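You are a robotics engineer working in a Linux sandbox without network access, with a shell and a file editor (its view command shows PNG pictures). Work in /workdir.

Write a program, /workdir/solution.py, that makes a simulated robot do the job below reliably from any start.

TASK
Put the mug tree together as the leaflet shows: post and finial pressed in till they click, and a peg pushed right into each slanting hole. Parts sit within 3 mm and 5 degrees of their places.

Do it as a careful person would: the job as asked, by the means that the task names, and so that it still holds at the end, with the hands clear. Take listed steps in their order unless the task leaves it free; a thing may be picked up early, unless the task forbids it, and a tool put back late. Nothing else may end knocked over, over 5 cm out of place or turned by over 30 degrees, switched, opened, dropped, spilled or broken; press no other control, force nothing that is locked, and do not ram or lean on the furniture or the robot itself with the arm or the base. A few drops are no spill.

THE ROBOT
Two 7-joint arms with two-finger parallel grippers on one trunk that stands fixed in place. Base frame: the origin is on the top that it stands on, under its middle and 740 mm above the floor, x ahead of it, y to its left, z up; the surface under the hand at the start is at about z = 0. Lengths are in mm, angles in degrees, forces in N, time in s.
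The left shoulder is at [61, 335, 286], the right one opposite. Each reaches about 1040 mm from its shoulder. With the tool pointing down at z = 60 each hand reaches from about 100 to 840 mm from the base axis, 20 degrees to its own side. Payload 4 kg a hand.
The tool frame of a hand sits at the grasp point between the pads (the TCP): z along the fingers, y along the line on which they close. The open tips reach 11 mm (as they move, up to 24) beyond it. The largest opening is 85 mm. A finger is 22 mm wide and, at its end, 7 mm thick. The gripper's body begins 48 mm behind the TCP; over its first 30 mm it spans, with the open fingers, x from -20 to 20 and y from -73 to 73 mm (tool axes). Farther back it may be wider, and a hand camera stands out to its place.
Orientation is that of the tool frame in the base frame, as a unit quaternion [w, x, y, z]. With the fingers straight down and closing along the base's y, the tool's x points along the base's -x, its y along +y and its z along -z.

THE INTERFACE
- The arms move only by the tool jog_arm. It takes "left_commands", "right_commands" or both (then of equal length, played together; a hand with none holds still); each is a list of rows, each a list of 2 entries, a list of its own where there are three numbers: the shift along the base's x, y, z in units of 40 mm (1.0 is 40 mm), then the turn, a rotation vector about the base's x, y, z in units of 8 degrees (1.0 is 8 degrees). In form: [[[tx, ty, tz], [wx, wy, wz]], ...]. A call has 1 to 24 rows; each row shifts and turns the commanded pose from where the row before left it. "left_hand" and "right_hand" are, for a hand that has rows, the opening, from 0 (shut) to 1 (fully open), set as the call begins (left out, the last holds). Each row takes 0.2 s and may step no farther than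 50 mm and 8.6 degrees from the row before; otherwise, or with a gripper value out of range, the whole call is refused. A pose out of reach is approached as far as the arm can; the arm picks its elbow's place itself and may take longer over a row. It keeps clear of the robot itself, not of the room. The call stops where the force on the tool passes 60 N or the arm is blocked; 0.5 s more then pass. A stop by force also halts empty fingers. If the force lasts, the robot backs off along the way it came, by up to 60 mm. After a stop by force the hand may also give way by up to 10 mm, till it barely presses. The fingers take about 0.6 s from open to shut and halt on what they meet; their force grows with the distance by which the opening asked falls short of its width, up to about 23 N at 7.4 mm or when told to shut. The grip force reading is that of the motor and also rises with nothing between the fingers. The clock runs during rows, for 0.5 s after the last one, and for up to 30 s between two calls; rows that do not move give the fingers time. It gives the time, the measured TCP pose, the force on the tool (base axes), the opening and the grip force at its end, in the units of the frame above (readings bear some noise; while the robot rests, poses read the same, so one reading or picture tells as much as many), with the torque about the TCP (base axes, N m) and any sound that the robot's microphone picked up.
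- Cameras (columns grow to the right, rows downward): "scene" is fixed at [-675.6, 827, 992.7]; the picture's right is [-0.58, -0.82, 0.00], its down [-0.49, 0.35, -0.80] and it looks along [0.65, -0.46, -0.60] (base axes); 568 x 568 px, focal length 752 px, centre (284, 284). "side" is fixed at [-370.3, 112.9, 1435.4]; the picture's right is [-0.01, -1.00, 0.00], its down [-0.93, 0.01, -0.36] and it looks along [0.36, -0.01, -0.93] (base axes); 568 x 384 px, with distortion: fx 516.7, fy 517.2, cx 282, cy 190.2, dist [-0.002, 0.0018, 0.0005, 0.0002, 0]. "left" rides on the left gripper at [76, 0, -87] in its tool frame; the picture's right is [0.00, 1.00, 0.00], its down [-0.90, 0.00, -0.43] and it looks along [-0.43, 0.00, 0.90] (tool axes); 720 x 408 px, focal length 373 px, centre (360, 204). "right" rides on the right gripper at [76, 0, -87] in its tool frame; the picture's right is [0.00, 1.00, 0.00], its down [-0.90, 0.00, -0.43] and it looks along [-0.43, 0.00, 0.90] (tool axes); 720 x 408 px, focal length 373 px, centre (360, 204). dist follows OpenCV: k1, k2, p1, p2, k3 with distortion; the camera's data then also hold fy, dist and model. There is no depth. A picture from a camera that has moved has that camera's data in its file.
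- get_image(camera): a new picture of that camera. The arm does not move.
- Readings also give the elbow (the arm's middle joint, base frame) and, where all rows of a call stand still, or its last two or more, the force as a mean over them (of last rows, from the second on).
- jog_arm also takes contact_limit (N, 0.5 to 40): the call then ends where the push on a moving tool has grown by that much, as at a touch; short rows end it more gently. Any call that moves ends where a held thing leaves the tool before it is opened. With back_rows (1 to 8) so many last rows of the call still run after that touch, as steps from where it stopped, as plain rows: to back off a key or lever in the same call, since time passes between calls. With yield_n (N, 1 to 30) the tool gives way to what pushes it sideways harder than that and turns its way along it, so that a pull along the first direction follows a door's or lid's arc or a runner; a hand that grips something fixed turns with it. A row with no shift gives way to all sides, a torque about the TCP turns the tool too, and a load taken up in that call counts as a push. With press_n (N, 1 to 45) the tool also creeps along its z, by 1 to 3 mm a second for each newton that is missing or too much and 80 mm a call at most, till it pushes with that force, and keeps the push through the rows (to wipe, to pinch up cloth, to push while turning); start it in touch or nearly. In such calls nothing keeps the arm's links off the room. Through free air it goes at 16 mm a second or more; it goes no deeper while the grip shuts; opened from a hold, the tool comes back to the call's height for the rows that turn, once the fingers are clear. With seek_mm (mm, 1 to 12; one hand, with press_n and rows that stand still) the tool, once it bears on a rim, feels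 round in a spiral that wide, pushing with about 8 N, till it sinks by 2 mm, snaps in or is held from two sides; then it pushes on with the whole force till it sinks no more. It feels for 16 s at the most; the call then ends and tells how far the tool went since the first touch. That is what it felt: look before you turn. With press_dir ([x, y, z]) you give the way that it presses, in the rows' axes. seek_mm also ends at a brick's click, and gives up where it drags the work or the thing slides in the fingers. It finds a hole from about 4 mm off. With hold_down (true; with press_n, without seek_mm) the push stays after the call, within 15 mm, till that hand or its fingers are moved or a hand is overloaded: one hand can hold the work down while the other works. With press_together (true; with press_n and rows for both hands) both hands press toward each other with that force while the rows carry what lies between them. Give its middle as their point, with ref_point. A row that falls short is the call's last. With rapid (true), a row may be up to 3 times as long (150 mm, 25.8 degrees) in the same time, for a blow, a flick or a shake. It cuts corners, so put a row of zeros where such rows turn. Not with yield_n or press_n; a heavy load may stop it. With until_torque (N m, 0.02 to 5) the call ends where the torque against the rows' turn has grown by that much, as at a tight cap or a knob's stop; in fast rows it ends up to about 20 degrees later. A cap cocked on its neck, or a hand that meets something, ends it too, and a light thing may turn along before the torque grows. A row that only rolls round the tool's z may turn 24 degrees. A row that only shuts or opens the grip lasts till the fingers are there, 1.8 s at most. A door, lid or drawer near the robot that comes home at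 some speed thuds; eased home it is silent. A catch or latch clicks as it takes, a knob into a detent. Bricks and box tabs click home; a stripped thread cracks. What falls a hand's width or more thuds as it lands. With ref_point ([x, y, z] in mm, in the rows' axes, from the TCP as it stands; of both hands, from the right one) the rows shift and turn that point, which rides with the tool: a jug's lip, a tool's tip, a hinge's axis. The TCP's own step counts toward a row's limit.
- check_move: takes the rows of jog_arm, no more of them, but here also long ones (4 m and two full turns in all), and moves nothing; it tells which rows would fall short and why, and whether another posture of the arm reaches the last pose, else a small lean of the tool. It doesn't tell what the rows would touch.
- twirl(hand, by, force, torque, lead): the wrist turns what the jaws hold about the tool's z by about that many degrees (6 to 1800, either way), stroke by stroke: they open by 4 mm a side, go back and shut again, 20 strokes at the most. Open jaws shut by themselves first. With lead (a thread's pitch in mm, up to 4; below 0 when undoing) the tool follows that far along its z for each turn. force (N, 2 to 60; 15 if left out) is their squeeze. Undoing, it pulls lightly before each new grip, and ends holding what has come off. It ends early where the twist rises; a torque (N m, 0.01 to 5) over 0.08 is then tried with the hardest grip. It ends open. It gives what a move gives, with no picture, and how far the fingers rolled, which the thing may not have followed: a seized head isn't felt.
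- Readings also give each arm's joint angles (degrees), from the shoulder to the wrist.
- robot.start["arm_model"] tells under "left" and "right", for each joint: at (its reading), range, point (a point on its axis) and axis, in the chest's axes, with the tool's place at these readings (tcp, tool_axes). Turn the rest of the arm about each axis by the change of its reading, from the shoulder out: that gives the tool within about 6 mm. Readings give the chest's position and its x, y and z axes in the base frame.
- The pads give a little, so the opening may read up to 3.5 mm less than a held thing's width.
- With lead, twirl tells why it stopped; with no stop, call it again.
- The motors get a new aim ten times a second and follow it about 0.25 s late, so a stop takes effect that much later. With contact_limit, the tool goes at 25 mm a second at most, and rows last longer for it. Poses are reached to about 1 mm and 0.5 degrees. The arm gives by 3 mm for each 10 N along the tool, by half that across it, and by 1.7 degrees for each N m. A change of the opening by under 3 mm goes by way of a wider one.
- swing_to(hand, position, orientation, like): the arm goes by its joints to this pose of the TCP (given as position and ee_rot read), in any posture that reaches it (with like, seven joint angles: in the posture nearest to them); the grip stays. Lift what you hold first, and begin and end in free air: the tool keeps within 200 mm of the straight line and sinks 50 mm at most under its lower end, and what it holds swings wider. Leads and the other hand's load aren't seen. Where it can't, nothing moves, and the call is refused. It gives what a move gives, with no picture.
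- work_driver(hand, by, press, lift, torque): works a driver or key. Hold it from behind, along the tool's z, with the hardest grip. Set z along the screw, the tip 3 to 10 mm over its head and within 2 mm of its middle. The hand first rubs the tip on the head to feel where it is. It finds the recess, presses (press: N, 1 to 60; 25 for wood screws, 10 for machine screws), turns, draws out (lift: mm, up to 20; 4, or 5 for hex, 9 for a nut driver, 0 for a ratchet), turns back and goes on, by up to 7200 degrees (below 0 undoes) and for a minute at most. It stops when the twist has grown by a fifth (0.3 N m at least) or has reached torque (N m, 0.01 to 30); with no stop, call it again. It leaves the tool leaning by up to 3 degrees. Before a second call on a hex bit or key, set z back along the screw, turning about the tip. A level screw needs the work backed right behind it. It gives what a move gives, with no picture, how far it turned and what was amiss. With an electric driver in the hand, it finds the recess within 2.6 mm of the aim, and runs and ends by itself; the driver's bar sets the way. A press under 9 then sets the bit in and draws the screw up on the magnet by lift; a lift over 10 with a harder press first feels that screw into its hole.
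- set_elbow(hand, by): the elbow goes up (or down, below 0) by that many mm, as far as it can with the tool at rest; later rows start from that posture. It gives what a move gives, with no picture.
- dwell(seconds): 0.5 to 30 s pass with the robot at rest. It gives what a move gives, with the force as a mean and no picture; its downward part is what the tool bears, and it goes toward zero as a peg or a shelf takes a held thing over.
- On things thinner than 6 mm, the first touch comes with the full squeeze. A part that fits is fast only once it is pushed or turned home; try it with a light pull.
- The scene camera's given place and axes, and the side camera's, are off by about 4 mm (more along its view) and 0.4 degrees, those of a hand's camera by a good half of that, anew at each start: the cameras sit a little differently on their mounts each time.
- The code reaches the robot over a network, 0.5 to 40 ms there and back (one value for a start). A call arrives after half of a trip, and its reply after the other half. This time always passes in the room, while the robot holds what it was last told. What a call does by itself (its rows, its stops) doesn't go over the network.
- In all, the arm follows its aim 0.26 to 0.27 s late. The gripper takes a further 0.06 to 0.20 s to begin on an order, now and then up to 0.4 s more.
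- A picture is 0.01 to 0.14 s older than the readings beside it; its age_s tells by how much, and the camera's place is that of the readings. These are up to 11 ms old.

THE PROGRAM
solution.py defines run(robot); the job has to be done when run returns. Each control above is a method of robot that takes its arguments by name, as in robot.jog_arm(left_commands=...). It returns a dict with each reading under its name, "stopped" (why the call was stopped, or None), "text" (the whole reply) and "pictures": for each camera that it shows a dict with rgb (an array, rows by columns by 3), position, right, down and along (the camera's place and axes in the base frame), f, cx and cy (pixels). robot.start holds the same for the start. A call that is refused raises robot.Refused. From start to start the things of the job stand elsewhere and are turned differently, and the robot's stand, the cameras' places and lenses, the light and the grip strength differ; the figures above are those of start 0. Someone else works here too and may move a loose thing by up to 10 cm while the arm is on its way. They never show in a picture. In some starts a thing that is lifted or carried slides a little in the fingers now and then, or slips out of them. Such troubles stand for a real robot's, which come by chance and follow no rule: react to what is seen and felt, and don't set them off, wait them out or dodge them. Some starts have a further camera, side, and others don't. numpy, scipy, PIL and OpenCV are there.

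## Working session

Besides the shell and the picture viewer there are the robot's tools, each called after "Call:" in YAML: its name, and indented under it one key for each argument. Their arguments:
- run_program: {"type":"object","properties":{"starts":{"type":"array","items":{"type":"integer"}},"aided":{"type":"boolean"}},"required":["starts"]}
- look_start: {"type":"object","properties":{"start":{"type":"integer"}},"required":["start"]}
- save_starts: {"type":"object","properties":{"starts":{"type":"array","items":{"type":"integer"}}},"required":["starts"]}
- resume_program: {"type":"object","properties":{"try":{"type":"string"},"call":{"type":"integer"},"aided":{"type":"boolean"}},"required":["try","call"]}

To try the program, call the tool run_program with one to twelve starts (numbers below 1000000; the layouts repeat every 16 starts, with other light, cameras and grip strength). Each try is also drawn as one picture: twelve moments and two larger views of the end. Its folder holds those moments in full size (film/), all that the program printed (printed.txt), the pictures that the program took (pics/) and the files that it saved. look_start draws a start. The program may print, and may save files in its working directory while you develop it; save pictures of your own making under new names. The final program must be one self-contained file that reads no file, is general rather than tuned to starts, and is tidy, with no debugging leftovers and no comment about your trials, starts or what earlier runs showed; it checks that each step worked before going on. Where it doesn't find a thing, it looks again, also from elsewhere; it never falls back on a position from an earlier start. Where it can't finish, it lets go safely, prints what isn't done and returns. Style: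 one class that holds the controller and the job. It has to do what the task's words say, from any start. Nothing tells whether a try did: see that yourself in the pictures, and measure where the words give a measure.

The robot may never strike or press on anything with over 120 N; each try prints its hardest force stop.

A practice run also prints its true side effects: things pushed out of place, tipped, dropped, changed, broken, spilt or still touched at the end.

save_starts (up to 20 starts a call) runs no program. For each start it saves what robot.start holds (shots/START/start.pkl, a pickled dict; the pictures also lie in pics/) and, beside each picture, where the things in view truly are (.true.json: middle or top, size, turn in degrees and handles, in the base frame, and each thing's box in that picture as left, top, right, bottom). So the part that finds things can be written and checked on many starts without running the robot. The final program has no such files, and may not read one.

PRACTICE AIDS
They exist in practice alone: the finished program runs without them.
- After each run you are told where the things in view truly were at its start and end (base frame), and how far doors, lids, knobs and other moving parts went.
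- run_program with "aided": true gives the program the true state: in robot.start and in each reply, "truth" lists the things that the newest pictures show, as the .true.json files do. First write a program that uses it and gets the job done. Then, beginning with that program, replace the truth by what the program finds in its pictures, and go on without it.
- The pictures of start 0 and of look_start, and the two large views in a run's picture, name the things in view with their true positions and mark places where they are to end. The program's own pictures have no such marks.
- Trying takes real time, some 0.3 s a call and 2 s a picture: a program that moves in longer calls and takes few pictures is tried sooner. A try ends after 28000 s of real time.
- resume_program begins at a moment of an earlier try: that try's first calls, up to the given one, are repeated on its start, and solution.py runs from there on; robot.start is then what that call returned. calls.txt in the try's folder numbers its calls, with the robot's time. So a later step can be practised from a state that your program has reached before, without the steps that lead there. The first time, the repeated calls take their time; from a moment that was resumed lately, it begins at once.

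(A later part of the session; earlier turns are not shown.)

View /workdir/v/a.jpg

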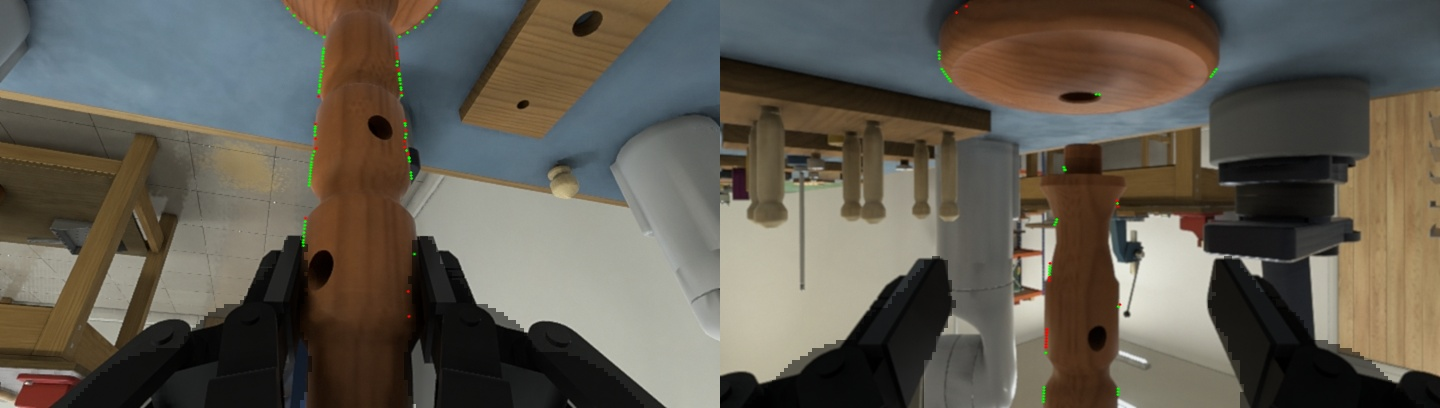

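```bash
cd /workdir && cmp solution.py final_v11.py && echo same && ls dev && cat mk.sh && ls runs/047_start20006 runs/047_start20006/pics | head -80
```

```text
same
INJECT
base.py
bed.py
cal0.pkl
ck.py
core.py
core_old.py
data.py
dbg.py
e1.py
e10.py
e2.py
e20.py
e3.py
e4.py
e5.py
e6.py
e7.py
e8.py
e9.py
edit.py
ex.py
feas.py
find.py
head.py
inject.py
io_.py
job.py
loop.py
mont.py
off.py
plan.py
res.py
rp.py
scatter.py
see.py
see_old.py
see_sift.py
shapes.py
shapes_old.py
stop1.py
sum.py
sw.py
t20.py
t21.py
t22.py
t23.py
t24.py
t25.py
t26.py
t27.py
t30.py
t31.py
t32.py
t33.py
t34.py
t35.py
t36.py
t37.py
t38.py
t39.py
t40.py
t41.py
t42.py
t43.py
t44.py
t45.py
t46.py
t47.py
t50.py
t51.py
t52.py
t53.py
t60.py
t61.py
t62.py
tail.py
truth0.py
tw.py
#!/bin/bash
cd /workdir
P="dev/head.py dev/shapes.py dev/core.py dev/see.py dev/find.py dev/job.py"
if [ "$1" = final ]; then cat $P dev/tail.py | grep -v '# DEV' > solution.py; else cat $P dev/dbg.py $(for f in "$@"; do echo dev/$f.py; done) > solution.py; fi
python3 -m py_compile solution.py
runs/047_start20006:
calls.txt
ck106.gz
ck138.gz
ck201.gz
ck244.gz
ck281.gz
ck320.gz
ck363.gz
ck419.gz
ck66.gz
film
film.png
fit003.jpg
fit004.jpg
fit005.jpg
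fit006.jpg
fit007.jpg
fit008.jpg
fit009.jpg
fit010.jpg
fit011.jpg
fit012.jpg
fit013.jpg
fit014.jpg
fit015.jpg
fit016.jpg
fit017.jpg
fit018.jpg
fit019.jpg
fit020.jpg
fit021.jpg
fit023.jpg
fit024.jpg
fit025.jpg
fit026.jpg
fit027.jpg
fit028.jpg
fit029.jpg
fit030.jpg
fit031.jpg
fit032.jpg
fit033.jpg
fit034.jpg
fit035.jpg
fit036.jpg
fit037.jpg
fit038.jpg
fit039.jpg
fit040.jpg
fit041.jpg
fit042.jpg
fit043.jpg
fit044.jpg
fit045.jpg
fit046.jpg
fit047.jpg
fit048.jpg
fit049.jpg
fit050.jpg
fit051.jpg
fit052.jpg
fit053.jpg
fit054.jpg
fit055.jpg
fit056.jpg
fit057.jpg
fit058.jpg
fit059.jpg
fit060.jpg
fit061.jpg
fit062.jpg
fit063.jpg
fit064.jpg
fit065.jpg
fit066.jpg
fit067.jpg
fit068.jpg
fit069.jpg
fit070.jpg
```

```bash
cd /workdir && sed -n 1,520p solution.py
```

```text
"""Puts the mug tree together: the post, three pairs of pegs and the finial, in the leaflet's order.

The hand cameras map the table and find each part by its outline. One hand takes a part and offers it to its hole
while the other hand's camera watches from the side; after each step the program looks at how the part sits.
Lengths are in mm and angles in degrees; poses are 4 x 4 matrices, and balls are rows of x, y, z and radius.
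"""
import itertools
from collections import Counter
from contextlib import suppress
from functools import partial

import cv2
import numpy as np
from scipy import ndimage
from scipy.sparse.csgraph import shortest_path
from scipy.spatial.distance import cdist
from scipy.spatial.transform import Rotation

HANDS = ('left', 'right')
OUTWARD = dict(left=1, right=-1)
X, Y, Z = np.eye(3)
BACK, LIFT = 55.0, 70.0  # how far the fingers draw back from a grasp, and lift what they have taken
FAR, NEAR, ENTRY = 30.0, 5.0, 9.0  # a part's two halts before its hole, and a peg's halt inside it
CELL = 5.0  # the mesh of the table's map
CELLS = np.stack(np.meshgrid(np.arange(-100, 750, CELL), np.arange(-1150, 1150, CELL), 0, indexing='ij'), 3)[:, :, 0]
CAMERA_AT = np.array([76.0, 0.0, -87.0])
CAMERA_AXES = Rotation.from_matrix([[0, -0.9028, -0.43], [1, 0, 0], [0, -0.43, 0.9028]]).as_matrix()


def unit(v):
    v = np.asarray(v, float)
    return v / np.maximum(np.linalg.norm(v, axis=-1, keepdims=True), 1e-12)


def turn(axis, degrees):
    return Rotation.from_rotvec(unit(axis) * np.radians(degrees)).as_matrix()


def bearing(azimuth, elevation=0.0):
    a, e = np.radians(azimuth), np.radians(elevation)
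    return np.array([np.cos(a) * np.cos(e), np.sin(a) * np.cos(e), np.sin(e)])


def pose(at, z=Z, x=None):
    """A 4 x 4 pose at a point, with its z as given and its x as near to x as can be."""
    z = unit(z)
    x = np.asarray(x if x is not None else X if abs(z[0]) < 0.9 else Y, float)
    x = unit(x - z * (x @ z))
    return rigid(np.column_stack([x, np.cross(z, x), z]), at)


def rigid(rotation=np.eye(3), at=(0, 0, 0)):
    out = np.eye(4)
    out[:3, :3], out[:3, 3] = rotation, at
    return out


def shifted(frame, by):
    return rigid(at=by) @ frame


def carry(frames, points):
    """Points (or balls: x, y, z, radius) of a frame, in the frame that it is given in."""
    points = np.asarray(points, float)
    moved = points[..., :3] @ np.swapaxes(frames[..., :3, :3], -1, -2)
    moved = moved + (frames[..., None, :3, 3] if frames.ndim > 2 else frames[:3, 3])
    if points.shape[-1] == 3:
        return moved
    return np.concatenate([moved, np.broadcast_to(points[..., 3:], moved.shape[:-1] + (1,))], -1)


def gap(a, b):
    """The shift (mm) and the rotation vector (degrees) that lead from pose a to pose b."""
    return b[:3, 3] - a[:3, 3], Rotation.from_matrix(b[:3, :3] @ a[:3, :3].T).as_rotvec(degrees=True)


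def rod(a, b, radius):
    count = int(np.linalg.norm(np.subtract(b, a)) / (0.8 * radius)) + 2
    return np.column_stack([np.linspace(a, b, count), np.full(count, radius)])


def block(frame, low, high):
    """A box as the planes (outward normal, offset) that bound it."""
    normals = np.vstack([frame[:3, :3].T, -frame[:3, :3].T])
    return np.column_stack([normals, normals @ frame[:3, 3] + np.concatenate([high, np.negative(low)])])


def tip_reach(opening):
    return 24.0 - 13.0 * (opening / 85.0) ** 2


def hand_balls(opening):
    """Balls that cover the gripper, its cameras and the wrist, in the tool's frame."""
    half, tip = opening / 2, tip_reach(opening)
    finger = [(x, half + y, tip - back, r) for x in (-7, 0, 7)
              for y, back, r in ((3.5, 4, 4), (3.8, 12, 4.5), (4.5, 21, 5), (6, 31, 6.5))]
    finger += [(0, half + 9, tip - 48, 16), (0, half / 2 + 31, tip / 2 - 56, 18),
               (0, 46 + half / 4, -80, 19), (0, 20, -70, 22), (-42, 10, -98, 25), (58, 22, -152, 27)]
    finger = np.array(finger, float)
    body = [(81, 0, -98, 24), (50, 0, -112, 14)] + [(0, 0, z, 43) for z in range(-120, -260, -33)]
    return np.vstack([finger, finger * (1, -1, 1, 1), body])


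def nudge(by):
    """Small changes of pose, each a shift (mm) and a rotation vector (degrees)."""
    out = np.tile(np.eye(4), by.shape[:-1] + (1, 1))
    out[..., :3, :3], out[..., :3, 3] = Rotation.from_rotvec(by[..., 3:], degrees=True).as_matrix(), by[..., :3]
    return out


def spun(frame, angles):
    """A pose turned about its own z by each of the angles."""
    return frame @ nudge(np.outer(angles, np.eye(6)[5]))


def backed(tools):
    return tools @ rigid(at=-BACK * Z)


def grasp(height, lean):
    """The tool's pose in the frame of a part, which it takes from above at a height, leaning toward the part's x."""
    return rigid(turn(X, 180) @ turn(Y, -lean), height * Z)


def pinch(height, lean, width, depth):
    """Such a grasp with the ends of the fingers alone, which reach only by a depth past the part's axis."""
    corner = np.array([-7 * np.sign(lean * (90 - abs(lean))), 0, tip_reach(width) - 4])
    return shifted(grasp(height, lean), np.sign(lean) * (4 - depth) * X) @ rigid(at=-corner)


def viewpoint(eye, target, up):
    """The tool pose whose camera sees the target from the eye, in the upper middle of its picture."""
    camera = pose(eye, target - eye, np.cross(target - eye, up)) @ rigid(turn(X, -8))
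    return camera @ np.linalg.inv(rigid(CAMERA_AXES, CAMERA_AT))


def ramp(value, zero, one):
    return np.clip((value - zero) / (one - zero), 0, 1)


def girth(shape, heights):
    return np.interp(heights, *shape['profile'], left=-1, right=-1)


def turned(name, wood, profile):
    """A part off the lathe, from the (height, radius) corners of its profile; its z runs up from its lower end."""
    corners = np.array([(profile[0][0], 0), *profile, (profile[-1][0], 0)], float)
    rings = np.vstack([np.column_stack([np.linspace(a, b, count), np.tile(unit(b - a), (count, 1))])
                       for a, b in zip(corners, corners[1:]) for count in [int(np.linalg.norm(b - a) / 1.5) + 2]])
    height, radius, rise, spread = rings.T[..., None, None]
    spokes = np.array([bearing(angle) for angle in range(0, 361, 6)])
    length = corners[-1, 0]
    shape = dict(name=name, wood=wood, profile=corners[1:-1].T, length=length, rims=np.zeros((0, 9)),
                 skin=np.concatenate([radius * spokes + height * Z, rise * spokes - spread * Z], 2))
    heights = np.arange(4, length - 3, max(6, length / 25))
    radii = np.minimum(girth(shape, heights), np.minimum(heights, length - heights) + 3).clip(0, 22)
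    disc = [(*(ring * spoke + 11 * Z), 12) for ring in (35, 55) for spoke in spokes[1::2] if ring < corners[1, 1]]
    return dict(shape, balls=np.vstack([np.column_stack([heights[:, None] * Z, radii]), *disc]))


def graspable(shape, height, width, leans, places, best_lean):
    """The shape with the ways to take it (grasp, width, cost): at a height as it stands, at some places as it lies."""
    lying = [(pinch(at, lean, across, depth), across,
              k / 2 + abs(abs(lean) - best_lean) / 50 + (lean < 0) / 2 + 18 / depth - 2)
             for k, (at, across) in enumerate(places) for depth in (min(0.425 * across, 13), min(0.275 * across, 8.5))
             for lean in [*range(35, 120, 10), *range(-65, -150, -10)]]
    return dict(shape, standing=[(grasp(height, lean), width, 0.1 * k) for k, lean in enumerate(leans)],
                lying=sorted(lying, key=lambda way: way[2]))


def drilled(shape, holes, radius):
    """The shape with the rims of holes (poses at their mouths): points, tangents and the surface's normals."""
    rims = [shape['rims']]
    for hole in holes:
        points = carry(hole, [radius * bearing(angle) for angle in range(0, 360, 10)])
        normals = np.tile(Z, (len(points), 1))
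        if hole[2, 2] < 0.99:
            for _ in range(4):
                points += hole[:3, 2] * (BARREL - np.hypot(*points[:, :2].T))[:, None]
            normals = unit(points * (1, 1, 0))
        rims.append(np.hstack([points, unit(np.roll(points, 1, 0) - np.roll(points, -1, 0)), normals]))
    return dict(shape, rims=np.vstack(rims))


def outline(shape, eye):
    """The points of a shape's outline as seen from the eye, the ways that lead off the wood, and which are rims."""
    skin = shape['skin']
    facing = (skin[..., 3:] * (eye - skin[..., :3])).sum(2)
    found = []
    for a, b in ((np.s_[1:], np.s_[:-1]), (np.s_[:, 1:], np.s_[:, :-1])):
        cut = facing[a] * facing[b] < 0
        share = facing[a][cut] / (facing[a][cut] - facing[b][cut])
        found.append(skin[a][cut] + share[:, None] * (skin[b][cut] - skin[a][cut]))
    edge, rims = np.vstack(found), shape['rims']
    rims = rims[(unit(eye - rims[:, :3]) * rims[:, 6:]).sum(1) > 0.3]
    rims = np.hstack([rims[:, :3], np.cross(rims[:, 3:6], unit(eye - rims[:, :3]))])
    steps = np.geomspace(1.5, 260, 70)
    kept = []
    for points, ahead in ((edge, np.append(steps, -steps)), (rims, steps)):
        ray = points[:, None, :3] + unit(eye - points[:, None, :3]) * ahead[:, None]
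        kept.append(points[~(np.hypot(ray[..., 0], ray[..., 1]) < girth(shape, ray[..., 2]) - 0.2).any(1)])
    return np.vstack(kept), np.repeat([False, True], [len(points) for points in kept])


def body(shape, frame, pivot, doubt):
    """A shape at a pose that may be off by a doubt: shifts (mm) along and turns (degrees) about the pivot's axes."""
    return dict(shape=shape, frame=frame, pivot=pivot, doubt=np.array(doubt, float))


def displaced(part, by):
    pivot = part['pivot'] @ nudge(by)
    return dict(part, pivot=pivot, frame=pivot @ np.linalg.inv(part['pivot']) @ part['frame'])


# The kit, as heights above the table in the finished tree or above a part's lower end.
LEAFLET_HEIGHT, LEAFLET_LEAN, VERGE_HEIGHT = 270.0, 27.0, 230.0
BARREL, SLANT, TOP = 19.0, 35.0, 246.0
# A peg hangs loosely in its hole, by the least angle on an edge between two facets of its tenon and by the most on a
# facet. While the tree is touched, the pegs in it creep from edge to facet. A peg's x points to one of its facets.
FACET, EDGE_SAG, MOST_LEAN = 30.0, 3.4, 4.45
FOOT_PROFILE = [(0, 62), (3, 66), (11.7, 66), (15.1, 63.5), (16.8, 59.5), (22, 22)]
STEM_PROFILE = [(22.01, 21), (27, 22), (33, 18), (44, 13.7), (56, 13.7), (71, 17), (75, 19), (109.5, 19), (116, 14.4),
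                (120, 14.4), (126, 19), (163.5, 19), (170, 14.4), (174, 14.4), (181, 19), (217, 19), (223.6, 14.6),
                (TOP, 13.5)]
FOOT = turned('foot', 'cherry', FOOT_PROFILE)
TRUNK = turned('tree', 'cherry', FOOT_PROFILE + STEM_PROFILE)
POST = turned('post', 'cherry', [(0, 8.5), (1, 9.7), (16, 9.7)] + [(z - 6, radius) for z, radius in STEM_PROFILE])
PEG = turned('peg', 'maple', [(0, 3.8), (1, 4.75), (22, 4.75), (29, 6.5), (70, 6.5), (75, 5.5), (80, 8), (85, 8),
                              (89, 3.5)])
FINIAL = turned('finial', 'maple', [(0, 3.9), (1, 4.85), (10, 4.85), (10.01, 12.5), (13, 12.5), (17, 8.7), (24, 14),
                                    (36, 14), (47, 1.5)])
POST = graspable(POST, 198, 38, (15, 0, 30, 45), [(138, 38), (86, 38)], 70)
PEG = graspable(PEG, 76, 16, (30, 45, 15), [(82, 16), (62, 13), (35, 13), (12, 9.5)], 45)
FINIAL = graspable(FINIAL, 44, 28, (30, 15, 45, 0), [(30, 28)], 50)

# The leaflet's steps in their order: the part, its hole's mouth in the tree, and the hole's depth and radius.
STEPS = {'post': dict(shape=POST, hole=rigid(at=22 * Z), depth=16.0, radius=10.0)}
STEPS.update({
    f'{level} peg {1 + side}': dict(
        shape=PEG, hole=pose(BARREL * bearing(angle) + (97.4 + 54 * k) * Z, bearing(angle, SLANT), Z),
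        depth=17.4, radius=4.9)
    for k, level in enumerate(('lower', 'middle', 'upper')) for side, angle in enumerate((60 * k, 60 * k + 180))})
STEPS['finial'] = dict(shape=FINIAL, hole=rigid(at=TOP * Z), depth=10.0, radius=4.9)
PEG_STEPS = [step for step in STEPS if STEPS[step]['shape'] is PEG]


class MugTree:
    """Drives both arms and does the job. A step that cannot be done raises a RuntimeError, and is tried afresh."""

    def __init__(self, robot):
        self.robot, self.now = robot, robot.start
        self.random = np.random.default_rng(1)
        self.arms = {hand: self.read_arm(hand) for hand in HANDS}
        self.aim = {hand: self.tool(hand) for hand in HANDS}
        self.trail = {hand: self.joints(hand) for hand in HANDS}
        self.mount = {hand: np.eye(4) for hand in HANDS}
        self.balls = {'mast': np.vstack([rod((0, 0, 110), (-260, 0, 1000), 28), [(0, 0, z, 57) for z in (8, 26, 44)]])}
        self.solids = {'table': np.array([[0, 0, 1.0, 0]]), 'plate': block(np.eye(4), (-115, -27, 88), (77, 27, 111)),
                       'behind the mast': block(pose(110 * Z, (-260, 0, 890)), (-2000, -20, -500), (0, 20, 2000))}
        self.heard, self.table_tint, self.relief, self.leaflets = '', {}, None, None
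        self.bare, self.paper, self.boards = np.zeros((3, *CELLS.shape[:2]), bool)
        self.tree, self.done, self.loose, self.held, self.missed = None, set(), {}, {}, []
        self.bounds, self.board_turn = np.zeros(3), 0.0
        self.mount_doubt = np.diag(np.tile([1.5, 1.5, 3.5, 0.2, 0.2, 0.2], 2) ** 2)

    # ---------------------------------------------------------------- kinematics

    def read_arm(self, hand):
        """The arm's model, restated for all joints at zero."""
        model = self.robot.start['arm_model'][hand]
        chest = rigid(np.transpose(self.now['chest axes']), self.now['chest position'])
        tool = rigid(Rotation.from_matrix(np.transpose(model['tool_axes'])).as_matrix(), model['tcp'])
        arm = dict(points=carry(chest, model['point']), axes=unit(model['axis']) @ chest[:3, :3].T, tool=chest @ tool)
        tool, points, axes = self.forward(arm, -np.array([model['at']]))
        return dict(points=points[0], axes=axes[0], tool=tool[0], limits=np.array(model['range']))

    @staticmethod
    def forward(arm, joints):
        """Tool poses, joint points and joint axes for rows of joint angles."""
        link, points, axes = np.tile(np.eye(4), (len(joints), 1, 1)), [], []
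        for point, axis, angle in zip(arm['points'], arm['axes'], np.radians(joints).T):
            points.append(link[:, :3, :3] @ point + link[:, :3, 3])
            axes.append(link[:, :3, :3] @ axis)
            link[:, :3, :3] = link[:, :3, :3] @ Rotation.from_rotvec(angle[:, None] * axis).as_matrix()
            link[:, :3, 3] = points[-1] - link[:, :3, :3] @ point
        return link @ arm['tool'], np.stack(points, 1), np.stack(axes, 1)

    def converge(self, hand, joints, goals, steps=5):
        """The nearest joint angles that reach the goals, and which of them do."""
        joints = np.array(joints, float)
        for _ in range(steps):
            tool, points, axes = self.forward(self.arms[hand], joints)
            twist = Rotation.from_matrix(goals[..., :3, :3] @ tool[:, :3, :3].transpose(0, 2, 1)).as_rotvec()
            error = np.hstack([(goals[..., :3, 3] - tool[:, :3, 3]) / 300, twist])
            jac = np.concatenate([np.cross(axes, tool[:, None, :3, 3] - points) / 300, axes], 2)
            gain = np.linalg.solve(jac.transpose(0, 2, 1) @ jac + 1e-3 * np.eye(6), error[..., None])
            joints += np.degrees(jac @ gain)[..., 0]
        return joints, np.linalg.norm(error, axis=1) < 0.004

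    def slack(self, hand, joints):
        """Degrees to spare before the arm would begin to swing its elbow or fall short."""
        limits = self.arms[hand]['limits']
        low, high = limits[:, 0] + (14, 12, 14, 16, 14, 10, 14), limits[:, 1] - (14, 12, 14, 3, 14, 10, 14)
        return np.minimum(joints - low, high - joints).min(-1)

    def postures(self, hand, goals):
        """Joint angles for tool poses, over the elbow's swivel and the shoulder's and wrist's two ways."""
        arm = self.arms[hand]
        heights = arm['points'][:, 2]
        upper, fore, length = heights[3] - heights[1], heights[5] - heights[3], arm['tool'][2, 3] - heights[5]
        signs = np.sign(arm['axes'].sum(1))
        span = goals[:, :3, 3] - length * goals[:, :3, 2] - np.append(arm['points'][0, :2], heights[1])
        reach = np.linalg.norm(span, axis=1)
        swivels = np.radians([-75, -50, -25, 0, 25, 50, 75])
        index = np.flatnonzero((reach > 245) & (reach < upper + fore - 4))
        if not len(index):
            return index, np.zeros((0, 7))
        index, swivel = np.repeat(index, len(swivels)), np.tile(swivels, len(index))[:, None]
        along, reach = unit(span[index]), reach[index, None]
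        side = unit(np.cross(along, Z))
        lift = np.arccos((upper ** 2 + reach ** 2 - fore ** 2) / (2 * upper * reach))
        first = np.cos(lift) * along + np.sin(lift) * (np.cos(swivel) * np.cross(side, along) + np.sin(swivel) * side)
        second = unit(span[index] - upper * first)
        hinge = signs[3] * unit(np.cross(first, second))
        shoulder, elbow = (np.stack([np.cross(hinge, link), hinge, link], 2) for link in (first, second))
        wrist = elbow.transpose(0, 2, 1) @ goals[index, :3, :3] @ arm['tool'][:3, :3].T

        def euler(m, way):
            return np.column_stack([np.arctan2(way * m[:, 1, 2], way * m[:, 0, 2]),
                                    way * np.arccos(np.clip(m[:, 2, 2], -1, 1)),
                                    np.arctan2(way * m[:, 2, 1], -way * m[:, 2, 0])])

        bend = signs[3] * np.arccos((first * second).sum(1))
        joints = np.degrees(np.vstack([np.column_stack([euler(shoulder, a), bend, euler(wrist, b)])
                                       for a in (1, -1) for b in (1, -1)])) * signs
        keep = self.slack(hand, joints) > -3
        index, joints = np.tile(index, 4)[keep], joints[keep]
        if len(index):
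            joints, keep = self.converge(hand, joints, goals[index], 4)
            keep &= self.slack(hand, joints) > 0
            index, joints = index[keep], joints[keep]
        return index, joints

    # ---------------------------------------------------------------- clearance

    def tool(self, hand):
        w, x, y, z = self.now[hand + '_ee_rot']
        return rigid(Rotation.from_quat([x, y, z, w]).as_matrix(), self.now[hand + '_position'])

    def joints(self, hand):
        return np.array(self.now[hand + '_joint angles'], float)

    def opening(self, hand):
        return self.now[hand + '_opening']

    def link_balls(self, hand, joints):
        """Tool poses, and balls that cover the arm from above its shoulder to its wrist."""
        tool, points, _ = self.forward(self.arms[hand], joints)
        radii = [56, 52, 50, 50, 50, 52, 56, 66, 52, 46, 46, 46, 48, 58]
        centres = np.concatenate([np.linspace(points[:, 1], points[:, 3], 9, axis=1)[:, 1:],
                                  np.linspace(points[:, 3], points[:, 5], 7, axis=1)[:, 1:]], 1)
        return tool, np.concatenate([centres, np.tile(radii, (len(joints), 1))[..., None]], 2)

    def stand_balls(self, hand):
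        x, y, top = self.arms[hand]['points'][0, :2].tolist() + [self.arms[hand]['points'][1, 2]]
        return np.vstack([rod((x, y, 0), (x, y, 170), 50), [(x - 20, y, 40, 48), (x, y, 220, 58), (x, y, top, 70)]])

    def elbow_room(self, hand):
        """Balls over an arm's shoulder that the other arm has to leave free if this one is to move about."""
        shoulder = self.arms[hand]['points'][1]
        return rod(shoulder, shoulder + 350 * Z, 90)

    def riders(self, hand):
        """Balls that cover the hand and what it carries, in the tool's frame."""
        part = self.held.get(hand)
        load = [carry(np.linalg.inv(part['grasp']), part['shape']['balls'])] if part else []
        return np.vstack([hand_balls(self.opening(hand)), *load])

    def arm_balls(self, hand, empty=False):
        links = self.link_balls(hand, self.joints(hand)[None])[1][0]
        own = hand_balls(self.opening(hand)) if empty else self.riders(hand)
        return np.vstack([links, carry(self.tool(hand), own)])

    @staticmethod
    def other(hand):
        return HANDS[hand == 'left']

    def room(self, balls, fixed, skip=()):
        """The least distance of each row of balls from the fixed balls and the known things."""
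        fixed = np.vstack([fixed] + [b for name, b in self.balls.items() if name not in skip])
        flat = balls.reshape(-1, 4)
        near = np.concatenate([(cdist(part[:, :3], fixed[:, :3]) - fixed[:, 3]).min(1)
                               for part in np.array_split(flat, len(flat) // 4000 + 1)])
        for name, planes in self.solids.items():
            if name not in skip:
                near = np.minimum(near, (flat[:, :3] @ planes[:, :3].T - planes[:, 3]).max(1))
        if self.relief is not None:
            above = np.maximum(flat[:, 2] - LEAFLET_HEIGHT - 2 * CELL, 0)
            cells = (flat[:, :3] - above[:, None] * Z - CELLS[0, 0]) / CELL
            beside = ndimage.map_coordinates(self.relief, cells.T, order=1, mode='nearest')
            near = np.minimum(near, np.hypot(beside, above))
        return (near - flat[:, 3]).reshape(balls.shape[:-1]).min(-1)

    def hand_room(self, hand, tools, own, skip=(), partner=None):
        """Room round balls that ride on the tool; partner stands for the other arm, if not as it is now."""
        partner = self.arm_balls(self.other(hand)) if partner is None else partner
        return self.room(carry(tools, own), np.vstack([partner] + [self.stand_balls(h) for h in HANDS]), skip)

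    def link_room(self, hand, joints, own, partner=None):
        """Room round the arm's links, and between the upper arm and what rides on the tool."""
        other = self.other(hand)
        partner = self.arm_balls(other) if partner is None else partner
        tool, links = self.link_balls(hand, joints)
        rider = carry(tool, own[own[:, 3] > 8])
        apart = np.linalg.norm(rider[:, :, None, :3] - links[:, None, :6, :3], axis=3)
        apart = (apart - rider[:, :, None, 3] - links[:, None, :6, 3]).min((1, 2))
        return np.minimum(apart, self.room(links, np.vstack([partner, self.stand_balls(other)])))

    def best_postures(self, hand, tracks, own, partner=None):
        """For tracks (rows of tool poses that follow each other by jogs): the best first posture and its cost."""
        costs, best = np.full(len(tracks), np.inf), np.zeros((len(tracks), 7))
        index, first = self.postures(hand, tracks[:, 0])
        joints, cost = first, np.zeros(len(index))
        for k in range(tracks.shape[1]):
            if not len(index):
                return best, costs
            joints, reached = self.converge(hand, joints, tracks[index, k], 5 if k else 1)
            slack, room = self.slack(hand, joints), self.link_room(hand, joints, own, partner)
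            cost = np.maximum(cost, 4 / (np.maximum(slack, 0) + 3) + 15 / np.clip(room, 1, 80))
            keep = reached & (slack > 0) & (room > 12)
            index, first, joints, cost = index[keep], first[keep], joints[keep], cost[keep]
        if len(index):
            elbow = self.forward(self.arms[hand], first)[1][:, 3, 2]
            cost += (710 - elbow) / 500 + np.abs(first - self.joints(hand)).sum(1) / 700
            order = np.argsort(-cost)
            costs[index[order]], best[index[order]] = cost[order], first[order]
        return best, costs

    # ---------------------------------------------------------------- motion

    def call(self, control, **arguments):
        """Use one of the robot's controls, and keep track of its aims, its sounds and what it holds."""
        self.now = getattr(self.robot, control)(**arguments)
        self.heard += ''.join(line for line in self.now['text'].splitlines() if line.startswith('heard'))
        if self.now['stopped']:
            self.aim = {hand: self.tool(hand) for hand in HANDS}
        for hand in [hand for hand in self.held if self.opening(hand) < 5]:
            raise RuntimeError(f"the {self.held.pop(hand)['shape']['name']} has slipped out of the fingers")
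        return self.now['stopped']

    def route(self, hand, goal, effort):
        """Postures that lead to the goal by straight lines in joint space, well clear of everything."""
        own, partner = self.riders(hand), self.arm_balls(self.other(hand))
        count, spread, margin, tries = ((0, 0, 25, 20), (120, 20, 22, 80), (400, 35, 14, 250))[effort]

        def measure(joints):
            tools, links = self.link_balls(hand, joints)
            balls = np.concatenate([carry(tools, own), links[:, 3:]], 1)
            room = np.minimum(self.hand_room(hand, tools, own, (), partner), self.link_room(hand, joints, own, partner))
            return room, (balls[..., 2] - balls[..., 3]).min(1)

        def free(joints):
            room, height = measure(joints)
            away = cdist(joints, ends, 'chebyshev')
            need = np.minimum(margin, (end_room - 2 + 0.3 * away).min(1))
            floor = np.minimum(280 if self.relief is None else 185, (end_height - 15 + 0.7 * away).min(1))
            return (room > need) & (height > floor)

        ends = np.array([self.joints(hand), goal])
        end_room, end_height = measure(ends)
        exits = [shifted(tool, far * unit(way)) for tool in self.forward(self.arms[hand], ends)[0] for far in (90, 220)
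                 for way in (Z, -tool[:3, 2], Z - tool[:3, 2], Z + Y * OUTWARD[hand], Y * OUTWARD[hand])]
        exits = self.converge(hand, np.repeat(ends, 10, 0), np.array(exits))[0]
        first, last = (self.random.choice(np.vstack([end, more]), count) for end, more in zip(ends, np.split(exits, 2)))
        between = first + self.random.uniform(-0.3, 1.3, (count, 1)).clip(0, 1) * (last - first)
        between += self.random.normal(0, spread, (count, 7)) * self.random.uniform(0.1, 1, (count, 1))
        nodes = np.vstack([exits, self.trail[hand], between])
        nodes = nodes[self.slack(hand, nodes) > -2]
        nodes = np.vstack([ends, nodes[free(nodes)]])
        weights = nodes * (1, 1.5, 1, 1.5, 0.7, 1, 0.4)
        graph, clear = cdist(weights, weights) ** 1.2 + 120, set()
        blocked = np.zeros(len(nodes))
        for _ in range(tries):
            costs = graph * (1 + 0.05 * (blocked + blocked[:, None]))
            length, before = shortest_path(costs, 'D', indices=1, return_predecessors=True)
            if np.isinf(length[0]):
                break
            path = [0]
            while path[-1] != 1:
                path.append(before[path[-1]])
            for a, b in zip(path, path[1:]):
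                if (a, b) not in clear:
                    line = np.linspace(nodes[a], nodes[b], int(np.abs(nodes[a] - nodes[b]).max() / 2) + 3)
                    if not (free(line[1::4]).all() and free(line).all()):
                        graph[a, b] = graph[b, a] = np.inf
                        blocked[[a, b]] += 1
                        break
                    clear.add((a, b))
            else:
                return nodes[path]
        return None

    def swing(self, hand, path):
        """Swing along a path of postures, in shorter swings where the arm refuses; tells whether it kept to it."""
        here, ahead, self.trail[hand] = path[0], list(path[1:]), path
        while ahead:
            span = np.abs(ahead[0] - here).max()
            if span < 100:
                (tool,), (points,), _ = self.forward(self.arms[hand], ahead[0][None])
                x, y, z, w = Rotation.from_matrix(tool[:3, :3]).as_quat().tolist()
                try:
                    if self.call('swing_to', hand=hand, position=tool[:3, 3].tolist(), orientation=[w, x, y, z],
                                 like=ahead[0].tolist()):
                        raise RuntimeError(self.now['stopped'])
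                    self.aim[hand], here = tool, ahead.pop(0)
                    if np.linalg.norm(points[3] - self.now[hand + '_elbow']) > 30:
                        return False
                    continue
                except self.robot.Refused:
                    if span < 20:
```

```bash
cd /workdir && cat dev/see.py; cat runs/047_start20006/printed.txt | head -60; ls runs/047_start20006/pics | head -60
```

```text
    # ---------------------------------------------------------------- pictures

    def look(self, hand):
        self.call('dwell', seconds=0.5)
        return self.view(hand, self.robot.get_image(camera=hand)['pictures'][hand])

    def view(self, hand, picture):
        """A hand camera's picture, sorted into kinds of stuff, with how far it sees before it meets the robot."""
        axes = Rotation.from_matrix(np.column_stack([picture['right'], picture['down'], picture['along']]))
        view = dict(hand=hand, given=rigid(axes.as_matrix(), picture['position']), focal=picture['f'],
                    centre=np.array([picture['cx'], picture['cy']]) - 0.5, rgb=picture['rgb'].astype(np.float32))
        smooth = cv2.GaussianBlur(view['rgb'], (0, 0), 0.7) + 2
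        tint = np.log(smooth[..., ::2] / smooth[..., 1:2])
        if hand not in self.table_tint:
            cells = self.sample(np.dstack([tint, smooth[..., 1]]), self.project(view, CELLS[20:100, 130:330]))
            cells = cells[cells[..., 2] > 50][:, :2]
            blue = cells[:, 1] - cells[:, 0]
            self.table_tint[hand] = np.median(cells[blue > np.percentile(blue, 90) - 0.12], axis=0)
        red, blue = np.moveaxis(tint - self.table_tint[hand], 2, 0)
        warm, yellow = red - 0.18, -0.17 - blue
        depth, hue = np.hypot(warm, yellow), np.degrees(np.arctan2(warm, yellow))
        lit = ramp(smooth.max(2), 25, 45)
        view['light'] = smooth.sum(2)
        view['table'] = ramp(np.hypot(red, blue), 0.14, 0.09) * lit
        view['paper'] = ramp(depth, 0.14, 0.09) * ramp(smooth[..., 1], 70, 100)
        view['cherry'] = ramp(depth, 0.25, 0.38) * ramp(abs(hue - 47), 12, 8) * lit
        view['oak'] = ramp(depth, 0.30, 0.38) * ramp(abs(hue - 31), 9, 5) * lit
        view['maple'] = ramp(abs(depth - 0.26), 0.16, 0.10) * ramp(abs(hue - 19), 15, 9) * lit
        fingers = hand_balls(self.opening(hand))
        robot = np.vstack([carry(self.tool(hand), fingers[fingers[:, 2] > -65]), self.arm_balls(hand)[:8],
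                           self.arm_balls(self.other(hand), empty=True), *map(self.stand_balls, HANDS),
                           self.balls['mast'], rod((-90, 0, 100), (58, 0, 100), 32)])
        return self.veiled(dict(view, sight=np.full(lit.shape, 5000, np.float32)), robot)

    def veiled(self, view, balls):
        """The view with its sight cut short where these balls are in the way."""
        balls, size = carry(np.linalg.inv(self.camera(view)), balls), view['sight'].shape[::-1]
        pixels = np.stack(np.meshgrid(*(np.arange(1.5, side, 4) for side in size)), 2)
        balls = balls[balls[:, 2] > -balls[:, 3]].astype(np.float32)
        along = unit(np.insert(pixels - view['centre'], 2, view['focal'], 2)).astype(np.float32) @ balls[:, :3].T
        chord = balls[:, 3] ** 2 - (balls[:, :3] ** 2).sum(1) + along ** 2
        sight = np.where((along > 0) & (chord > 0), along - np.sqrt(abs(chord)), 5000).min(2, initial=5000)
        return dict(view, sight=np.minimum(view['sight'], cv2.resize(sight, size, interpolation=cv2.INTER_NEAREST)))

    def camera(self, view):
        return view['given'] @ self.mount[view['hand']]

    def project(self, view, points):
        local = carry(np.linalg.inv(self.camera(view)), points)
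        pixels = view['centre'] + view['focal'] * local[..., :2] / np.maximum(local[..., 2:], 20)
        return np.where(local[..., 2:] > 20, pixels, -99)

    @staticmethod
    def sample(image, pixels):
        flat = np.asarray(pixels, np.float32).reshape(-1, 2)
        values = cv2.remap(image, np.resize(flat, (len(flat) // 1000 + 1, 1000, 2)), None, cv2.INTER_LINEAR)
        return values.reshape((-1,) + image.shape[2:])[:len(flat)].reshape(pixels.shape[:-1] + image.shape[2:])

    def look_up(self, view, kind, points):
        """How much of a kind of stuff shows at points, and whether the view could show these points at all."""
        pixels = self.project(view, points)
        seen = self.sample(view['sight'], pixels) > np.linalg.norm(points - self.camera(view)[:3, 3], axis=-1)
        return self.sample(view[kind], pixels) * seen, seen

    def edges(self, view, shape, frame, reach):
        """Points of the outline that the view should show, their normals and the pixels at which they were found."""
        edge, is_rim = outline(shape, carry(np.linalg.inv(frame), self.camera(view)[:3, 3]))
        points = carry(frame, edge[:, :3])
        pixels = self.project(view, points)
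        normals = unit(edge[:, 3:] @ frame[:3, :3].T @ self.camera(view)[:3, :2])
        keep = np.unique(np.round(pixels / 3) @ (1, 5000), return_index=True)[1]
        keep = keep[self.look_up(view, 'light', points[keep])[1]]
        keep = keep[np.all(abs(pixels[keep] - view['centre']) < view['centre'] - 4, axis=1)]
        distance = np.linalg.norm(points.mean(0) - self.camera(view)[:3, 3])
        points, pixels, normals, is_rim = points[keep], pixels[keep], normals[keep], is_rim[keep]
        reach = np.clip(reach * view['focal'] / distance, 2, 25)
        offsets = np.arange(-reach - 2, reach + 2.1, 0.5)
        lines, across = pixels[:, None] + offsets[:, None] * normals[:, None], normals[:, None, ::-1] * (1, -1)
        colour = np.mean([self.sample(view['rgb'], lines + side * across) for side in (-0.8, 0, 0.8)], 0)
        wood, light = self.sample(view[shape['wood']], lines), colour.sum(2) + 10
        step = np.linalg.norm(colour[:, 2:] - colour[:, :-2], axis=2)
        darker = ramp(light[:, 8:] / light[:, :-8], 0.75, 0.55)
        other = np.where(is_rim[:, None], darker, np.maximum(darker, 1 - wood[:, 8:]))
        peak = (step[:, 3:-3] >= step[:, 2:-4]) & (step[:, 3:-3] >= step[:, 4:-2])
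        score = np.minimum(step[:, 3:-3], 40) * peak * wood[:, :-8] * other * (1 - 0.3 * abs(offsets[4:-4]) / reach)
        best, rows = score.argmax(1), np.arange(len(points))
        before, at, after = (step[rows, best + k] for k in (2, 3, 4))
        offset = offsets[best + 4] + 0.25 * (after - before) / np.maximum(2 * at - before - after, 1e-3)
        found = score[rows, best] > 4
        return dict(points=points[found], normals=normals[found], at=(pixels + offset[:, None] * normals)[found],
                    rim=is_rim[found], expected=len(points), reach=reach)

    def misses(self, view, part, reach):
        """How far a body's outline is off in a view, and how that changes with the camera's mount and its own pose."""
        mark = self.edges(view, part['shape'], part['frame'], reach)
        between = np.linalg.inv(self.camera(view)) @ part['pivot']
        points, normals = carry(np.linalg.inv(part['pivot']), mark['points']), mark['normals']
        local = carry(between, points)
        plane = local[:, :2] / local[:, 2:]
        pull = np.column_stack([normals, -(plane * normals).sum(1)]) * view['focal'] / local[:, 2:]
        own_pull = pull @ between[:3, :3]
        return dict(mark, miss=((view['centre'] + view['focal'] * plane - mark['at']) * normals).sum(1),
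                    by_mount=-np.hstack([pull, np.radians(np.cross(local, pull))]),
                    by_body=np.column_stack([own_pull, np.radians(np.cross(points, own_pull)), np.ones(len(pull))]))

    def fit(self, views, bodies, reaches=(8, 5, 3, 1.5, 0.8), learn=False):
        """Fit the bodies' outlines to the views, along with the cameras' mounts, looking so many mm for each edge.

        Gives their poses and the share of each outline that was found."""
        size, mounts, fitted = 12 + 7 * len(bodies), dict(self.mount), bodies
        prior = np.diag(np.concatenate([np.zeros(12)] + [np.append(part['doubt'], 0.4) ** -2.0 for part in bodies]))
        prior[:12, :12] = np.linalg.inv(self.mount_doubt)
        state = np.zeros(size)
        for reach in reaches:
            rows, expected = [], np.zeros(len(bodies))
            marks = []  # DEV
            for k, view in [(k, view) for k, part in enumerate(bodies) for view in part.get('views', views)]:
                mark, first = self.misses(view, fitted[k], reach), 6 * HANDS.index(view['hand'])
                jac = np.zeros((len(mark['miss']), size))
                jac[:, first:first + 6], jac[:, 12 + 7 * k:19 + 7 * k] = mark['by_mount'], mark['by_body']
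                rows.append((jac, mark['miss'] + state[18 + 7 * k], np.where(mark['rim'], 2, 100 / max(len(jac), 25)),
                             np.full(len(jac), 0.3 * mark['reach'] + 0.3), np.full(len(jac), k)))
                expected[k] += mark['expected']
                marks.append((view, mark))  # DEV
            jac, miss, trust, scale, owner = map(np.concatenate, zip(*rows))
            change = np.zeros(size)
            for _ in range(4):
                weighted = jac.T * trust / (1 + ((miss + jac @ change) / scale) ** 2) ** 2
                normal = prior + weighted @ jac
                change = -np.linalg.solve(normal, prior @ state + weighted @ miss)
            state += change
            self.mount = {hand: mounts[hand] @ nudge(state[6 * k:6 * k + 6]) for k, hand in enumerate(HANDS)}
            fitted = [displaced(part, state[12 + 7 * k:18 + 7 * k]) for k, part in enumerate(bodies)]
        shares = np.bincount(owner, abs(miss + jac @ change) < 1.2, len(bodies)) / np.maximum(expected, 30)
        self.dbg = dict(marks=marks, miss=miss + jac @ change, state=state, expected=expected, mount=self.mount, sd=np.sqrt(np.diag(np.linalg.inv(normal))))  # DEV
        if learn and shares.min() > 0.5:
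            self.mount_doubt = np.linalg.inv(normal)[:12, :12] + np.diag(np.tile([0.25] * 3 + [0.05] * 3, 2) ** 2)
        else:
            self.mount = mounts
        return [part['frame'] for part in fitted], shares
Looking again, since the tree is not where it was.
The mug tree is put together.
000_left.json
000_left.png
000_right.json
000_right.png
000_scene.json
000_scene.png
000_side.json
000_side.png
008_left.json
008_left.png
013_right.json
013_right.png
018_left.json
018_left.png
024_left.json
024_left.png
027_left.json
027_left.png
033_left.json
033_left.png
038_right.json
038_right.png
044_right.json
044_right.png
047_right.json
047_right.png
051_right.json
051_right.png
056_left.json
056_left.png
060_left.json
060_left.png
063_left.json
063_left.png
067_left.json
067_left.png
072_right.json
072_right.png
076_right.json
076_right.png
079_right.json
079_right.png
083_right.json
083_right.png
091_left.json
091_left.png
099_left.json
099_left.png
104_left.json
104_left.png
109_right.json
109_right.png
120_right.json
120_right.png
125_right.json
125_right.png
128_right.json
128_right.png
131_right.json
131_right.png
```

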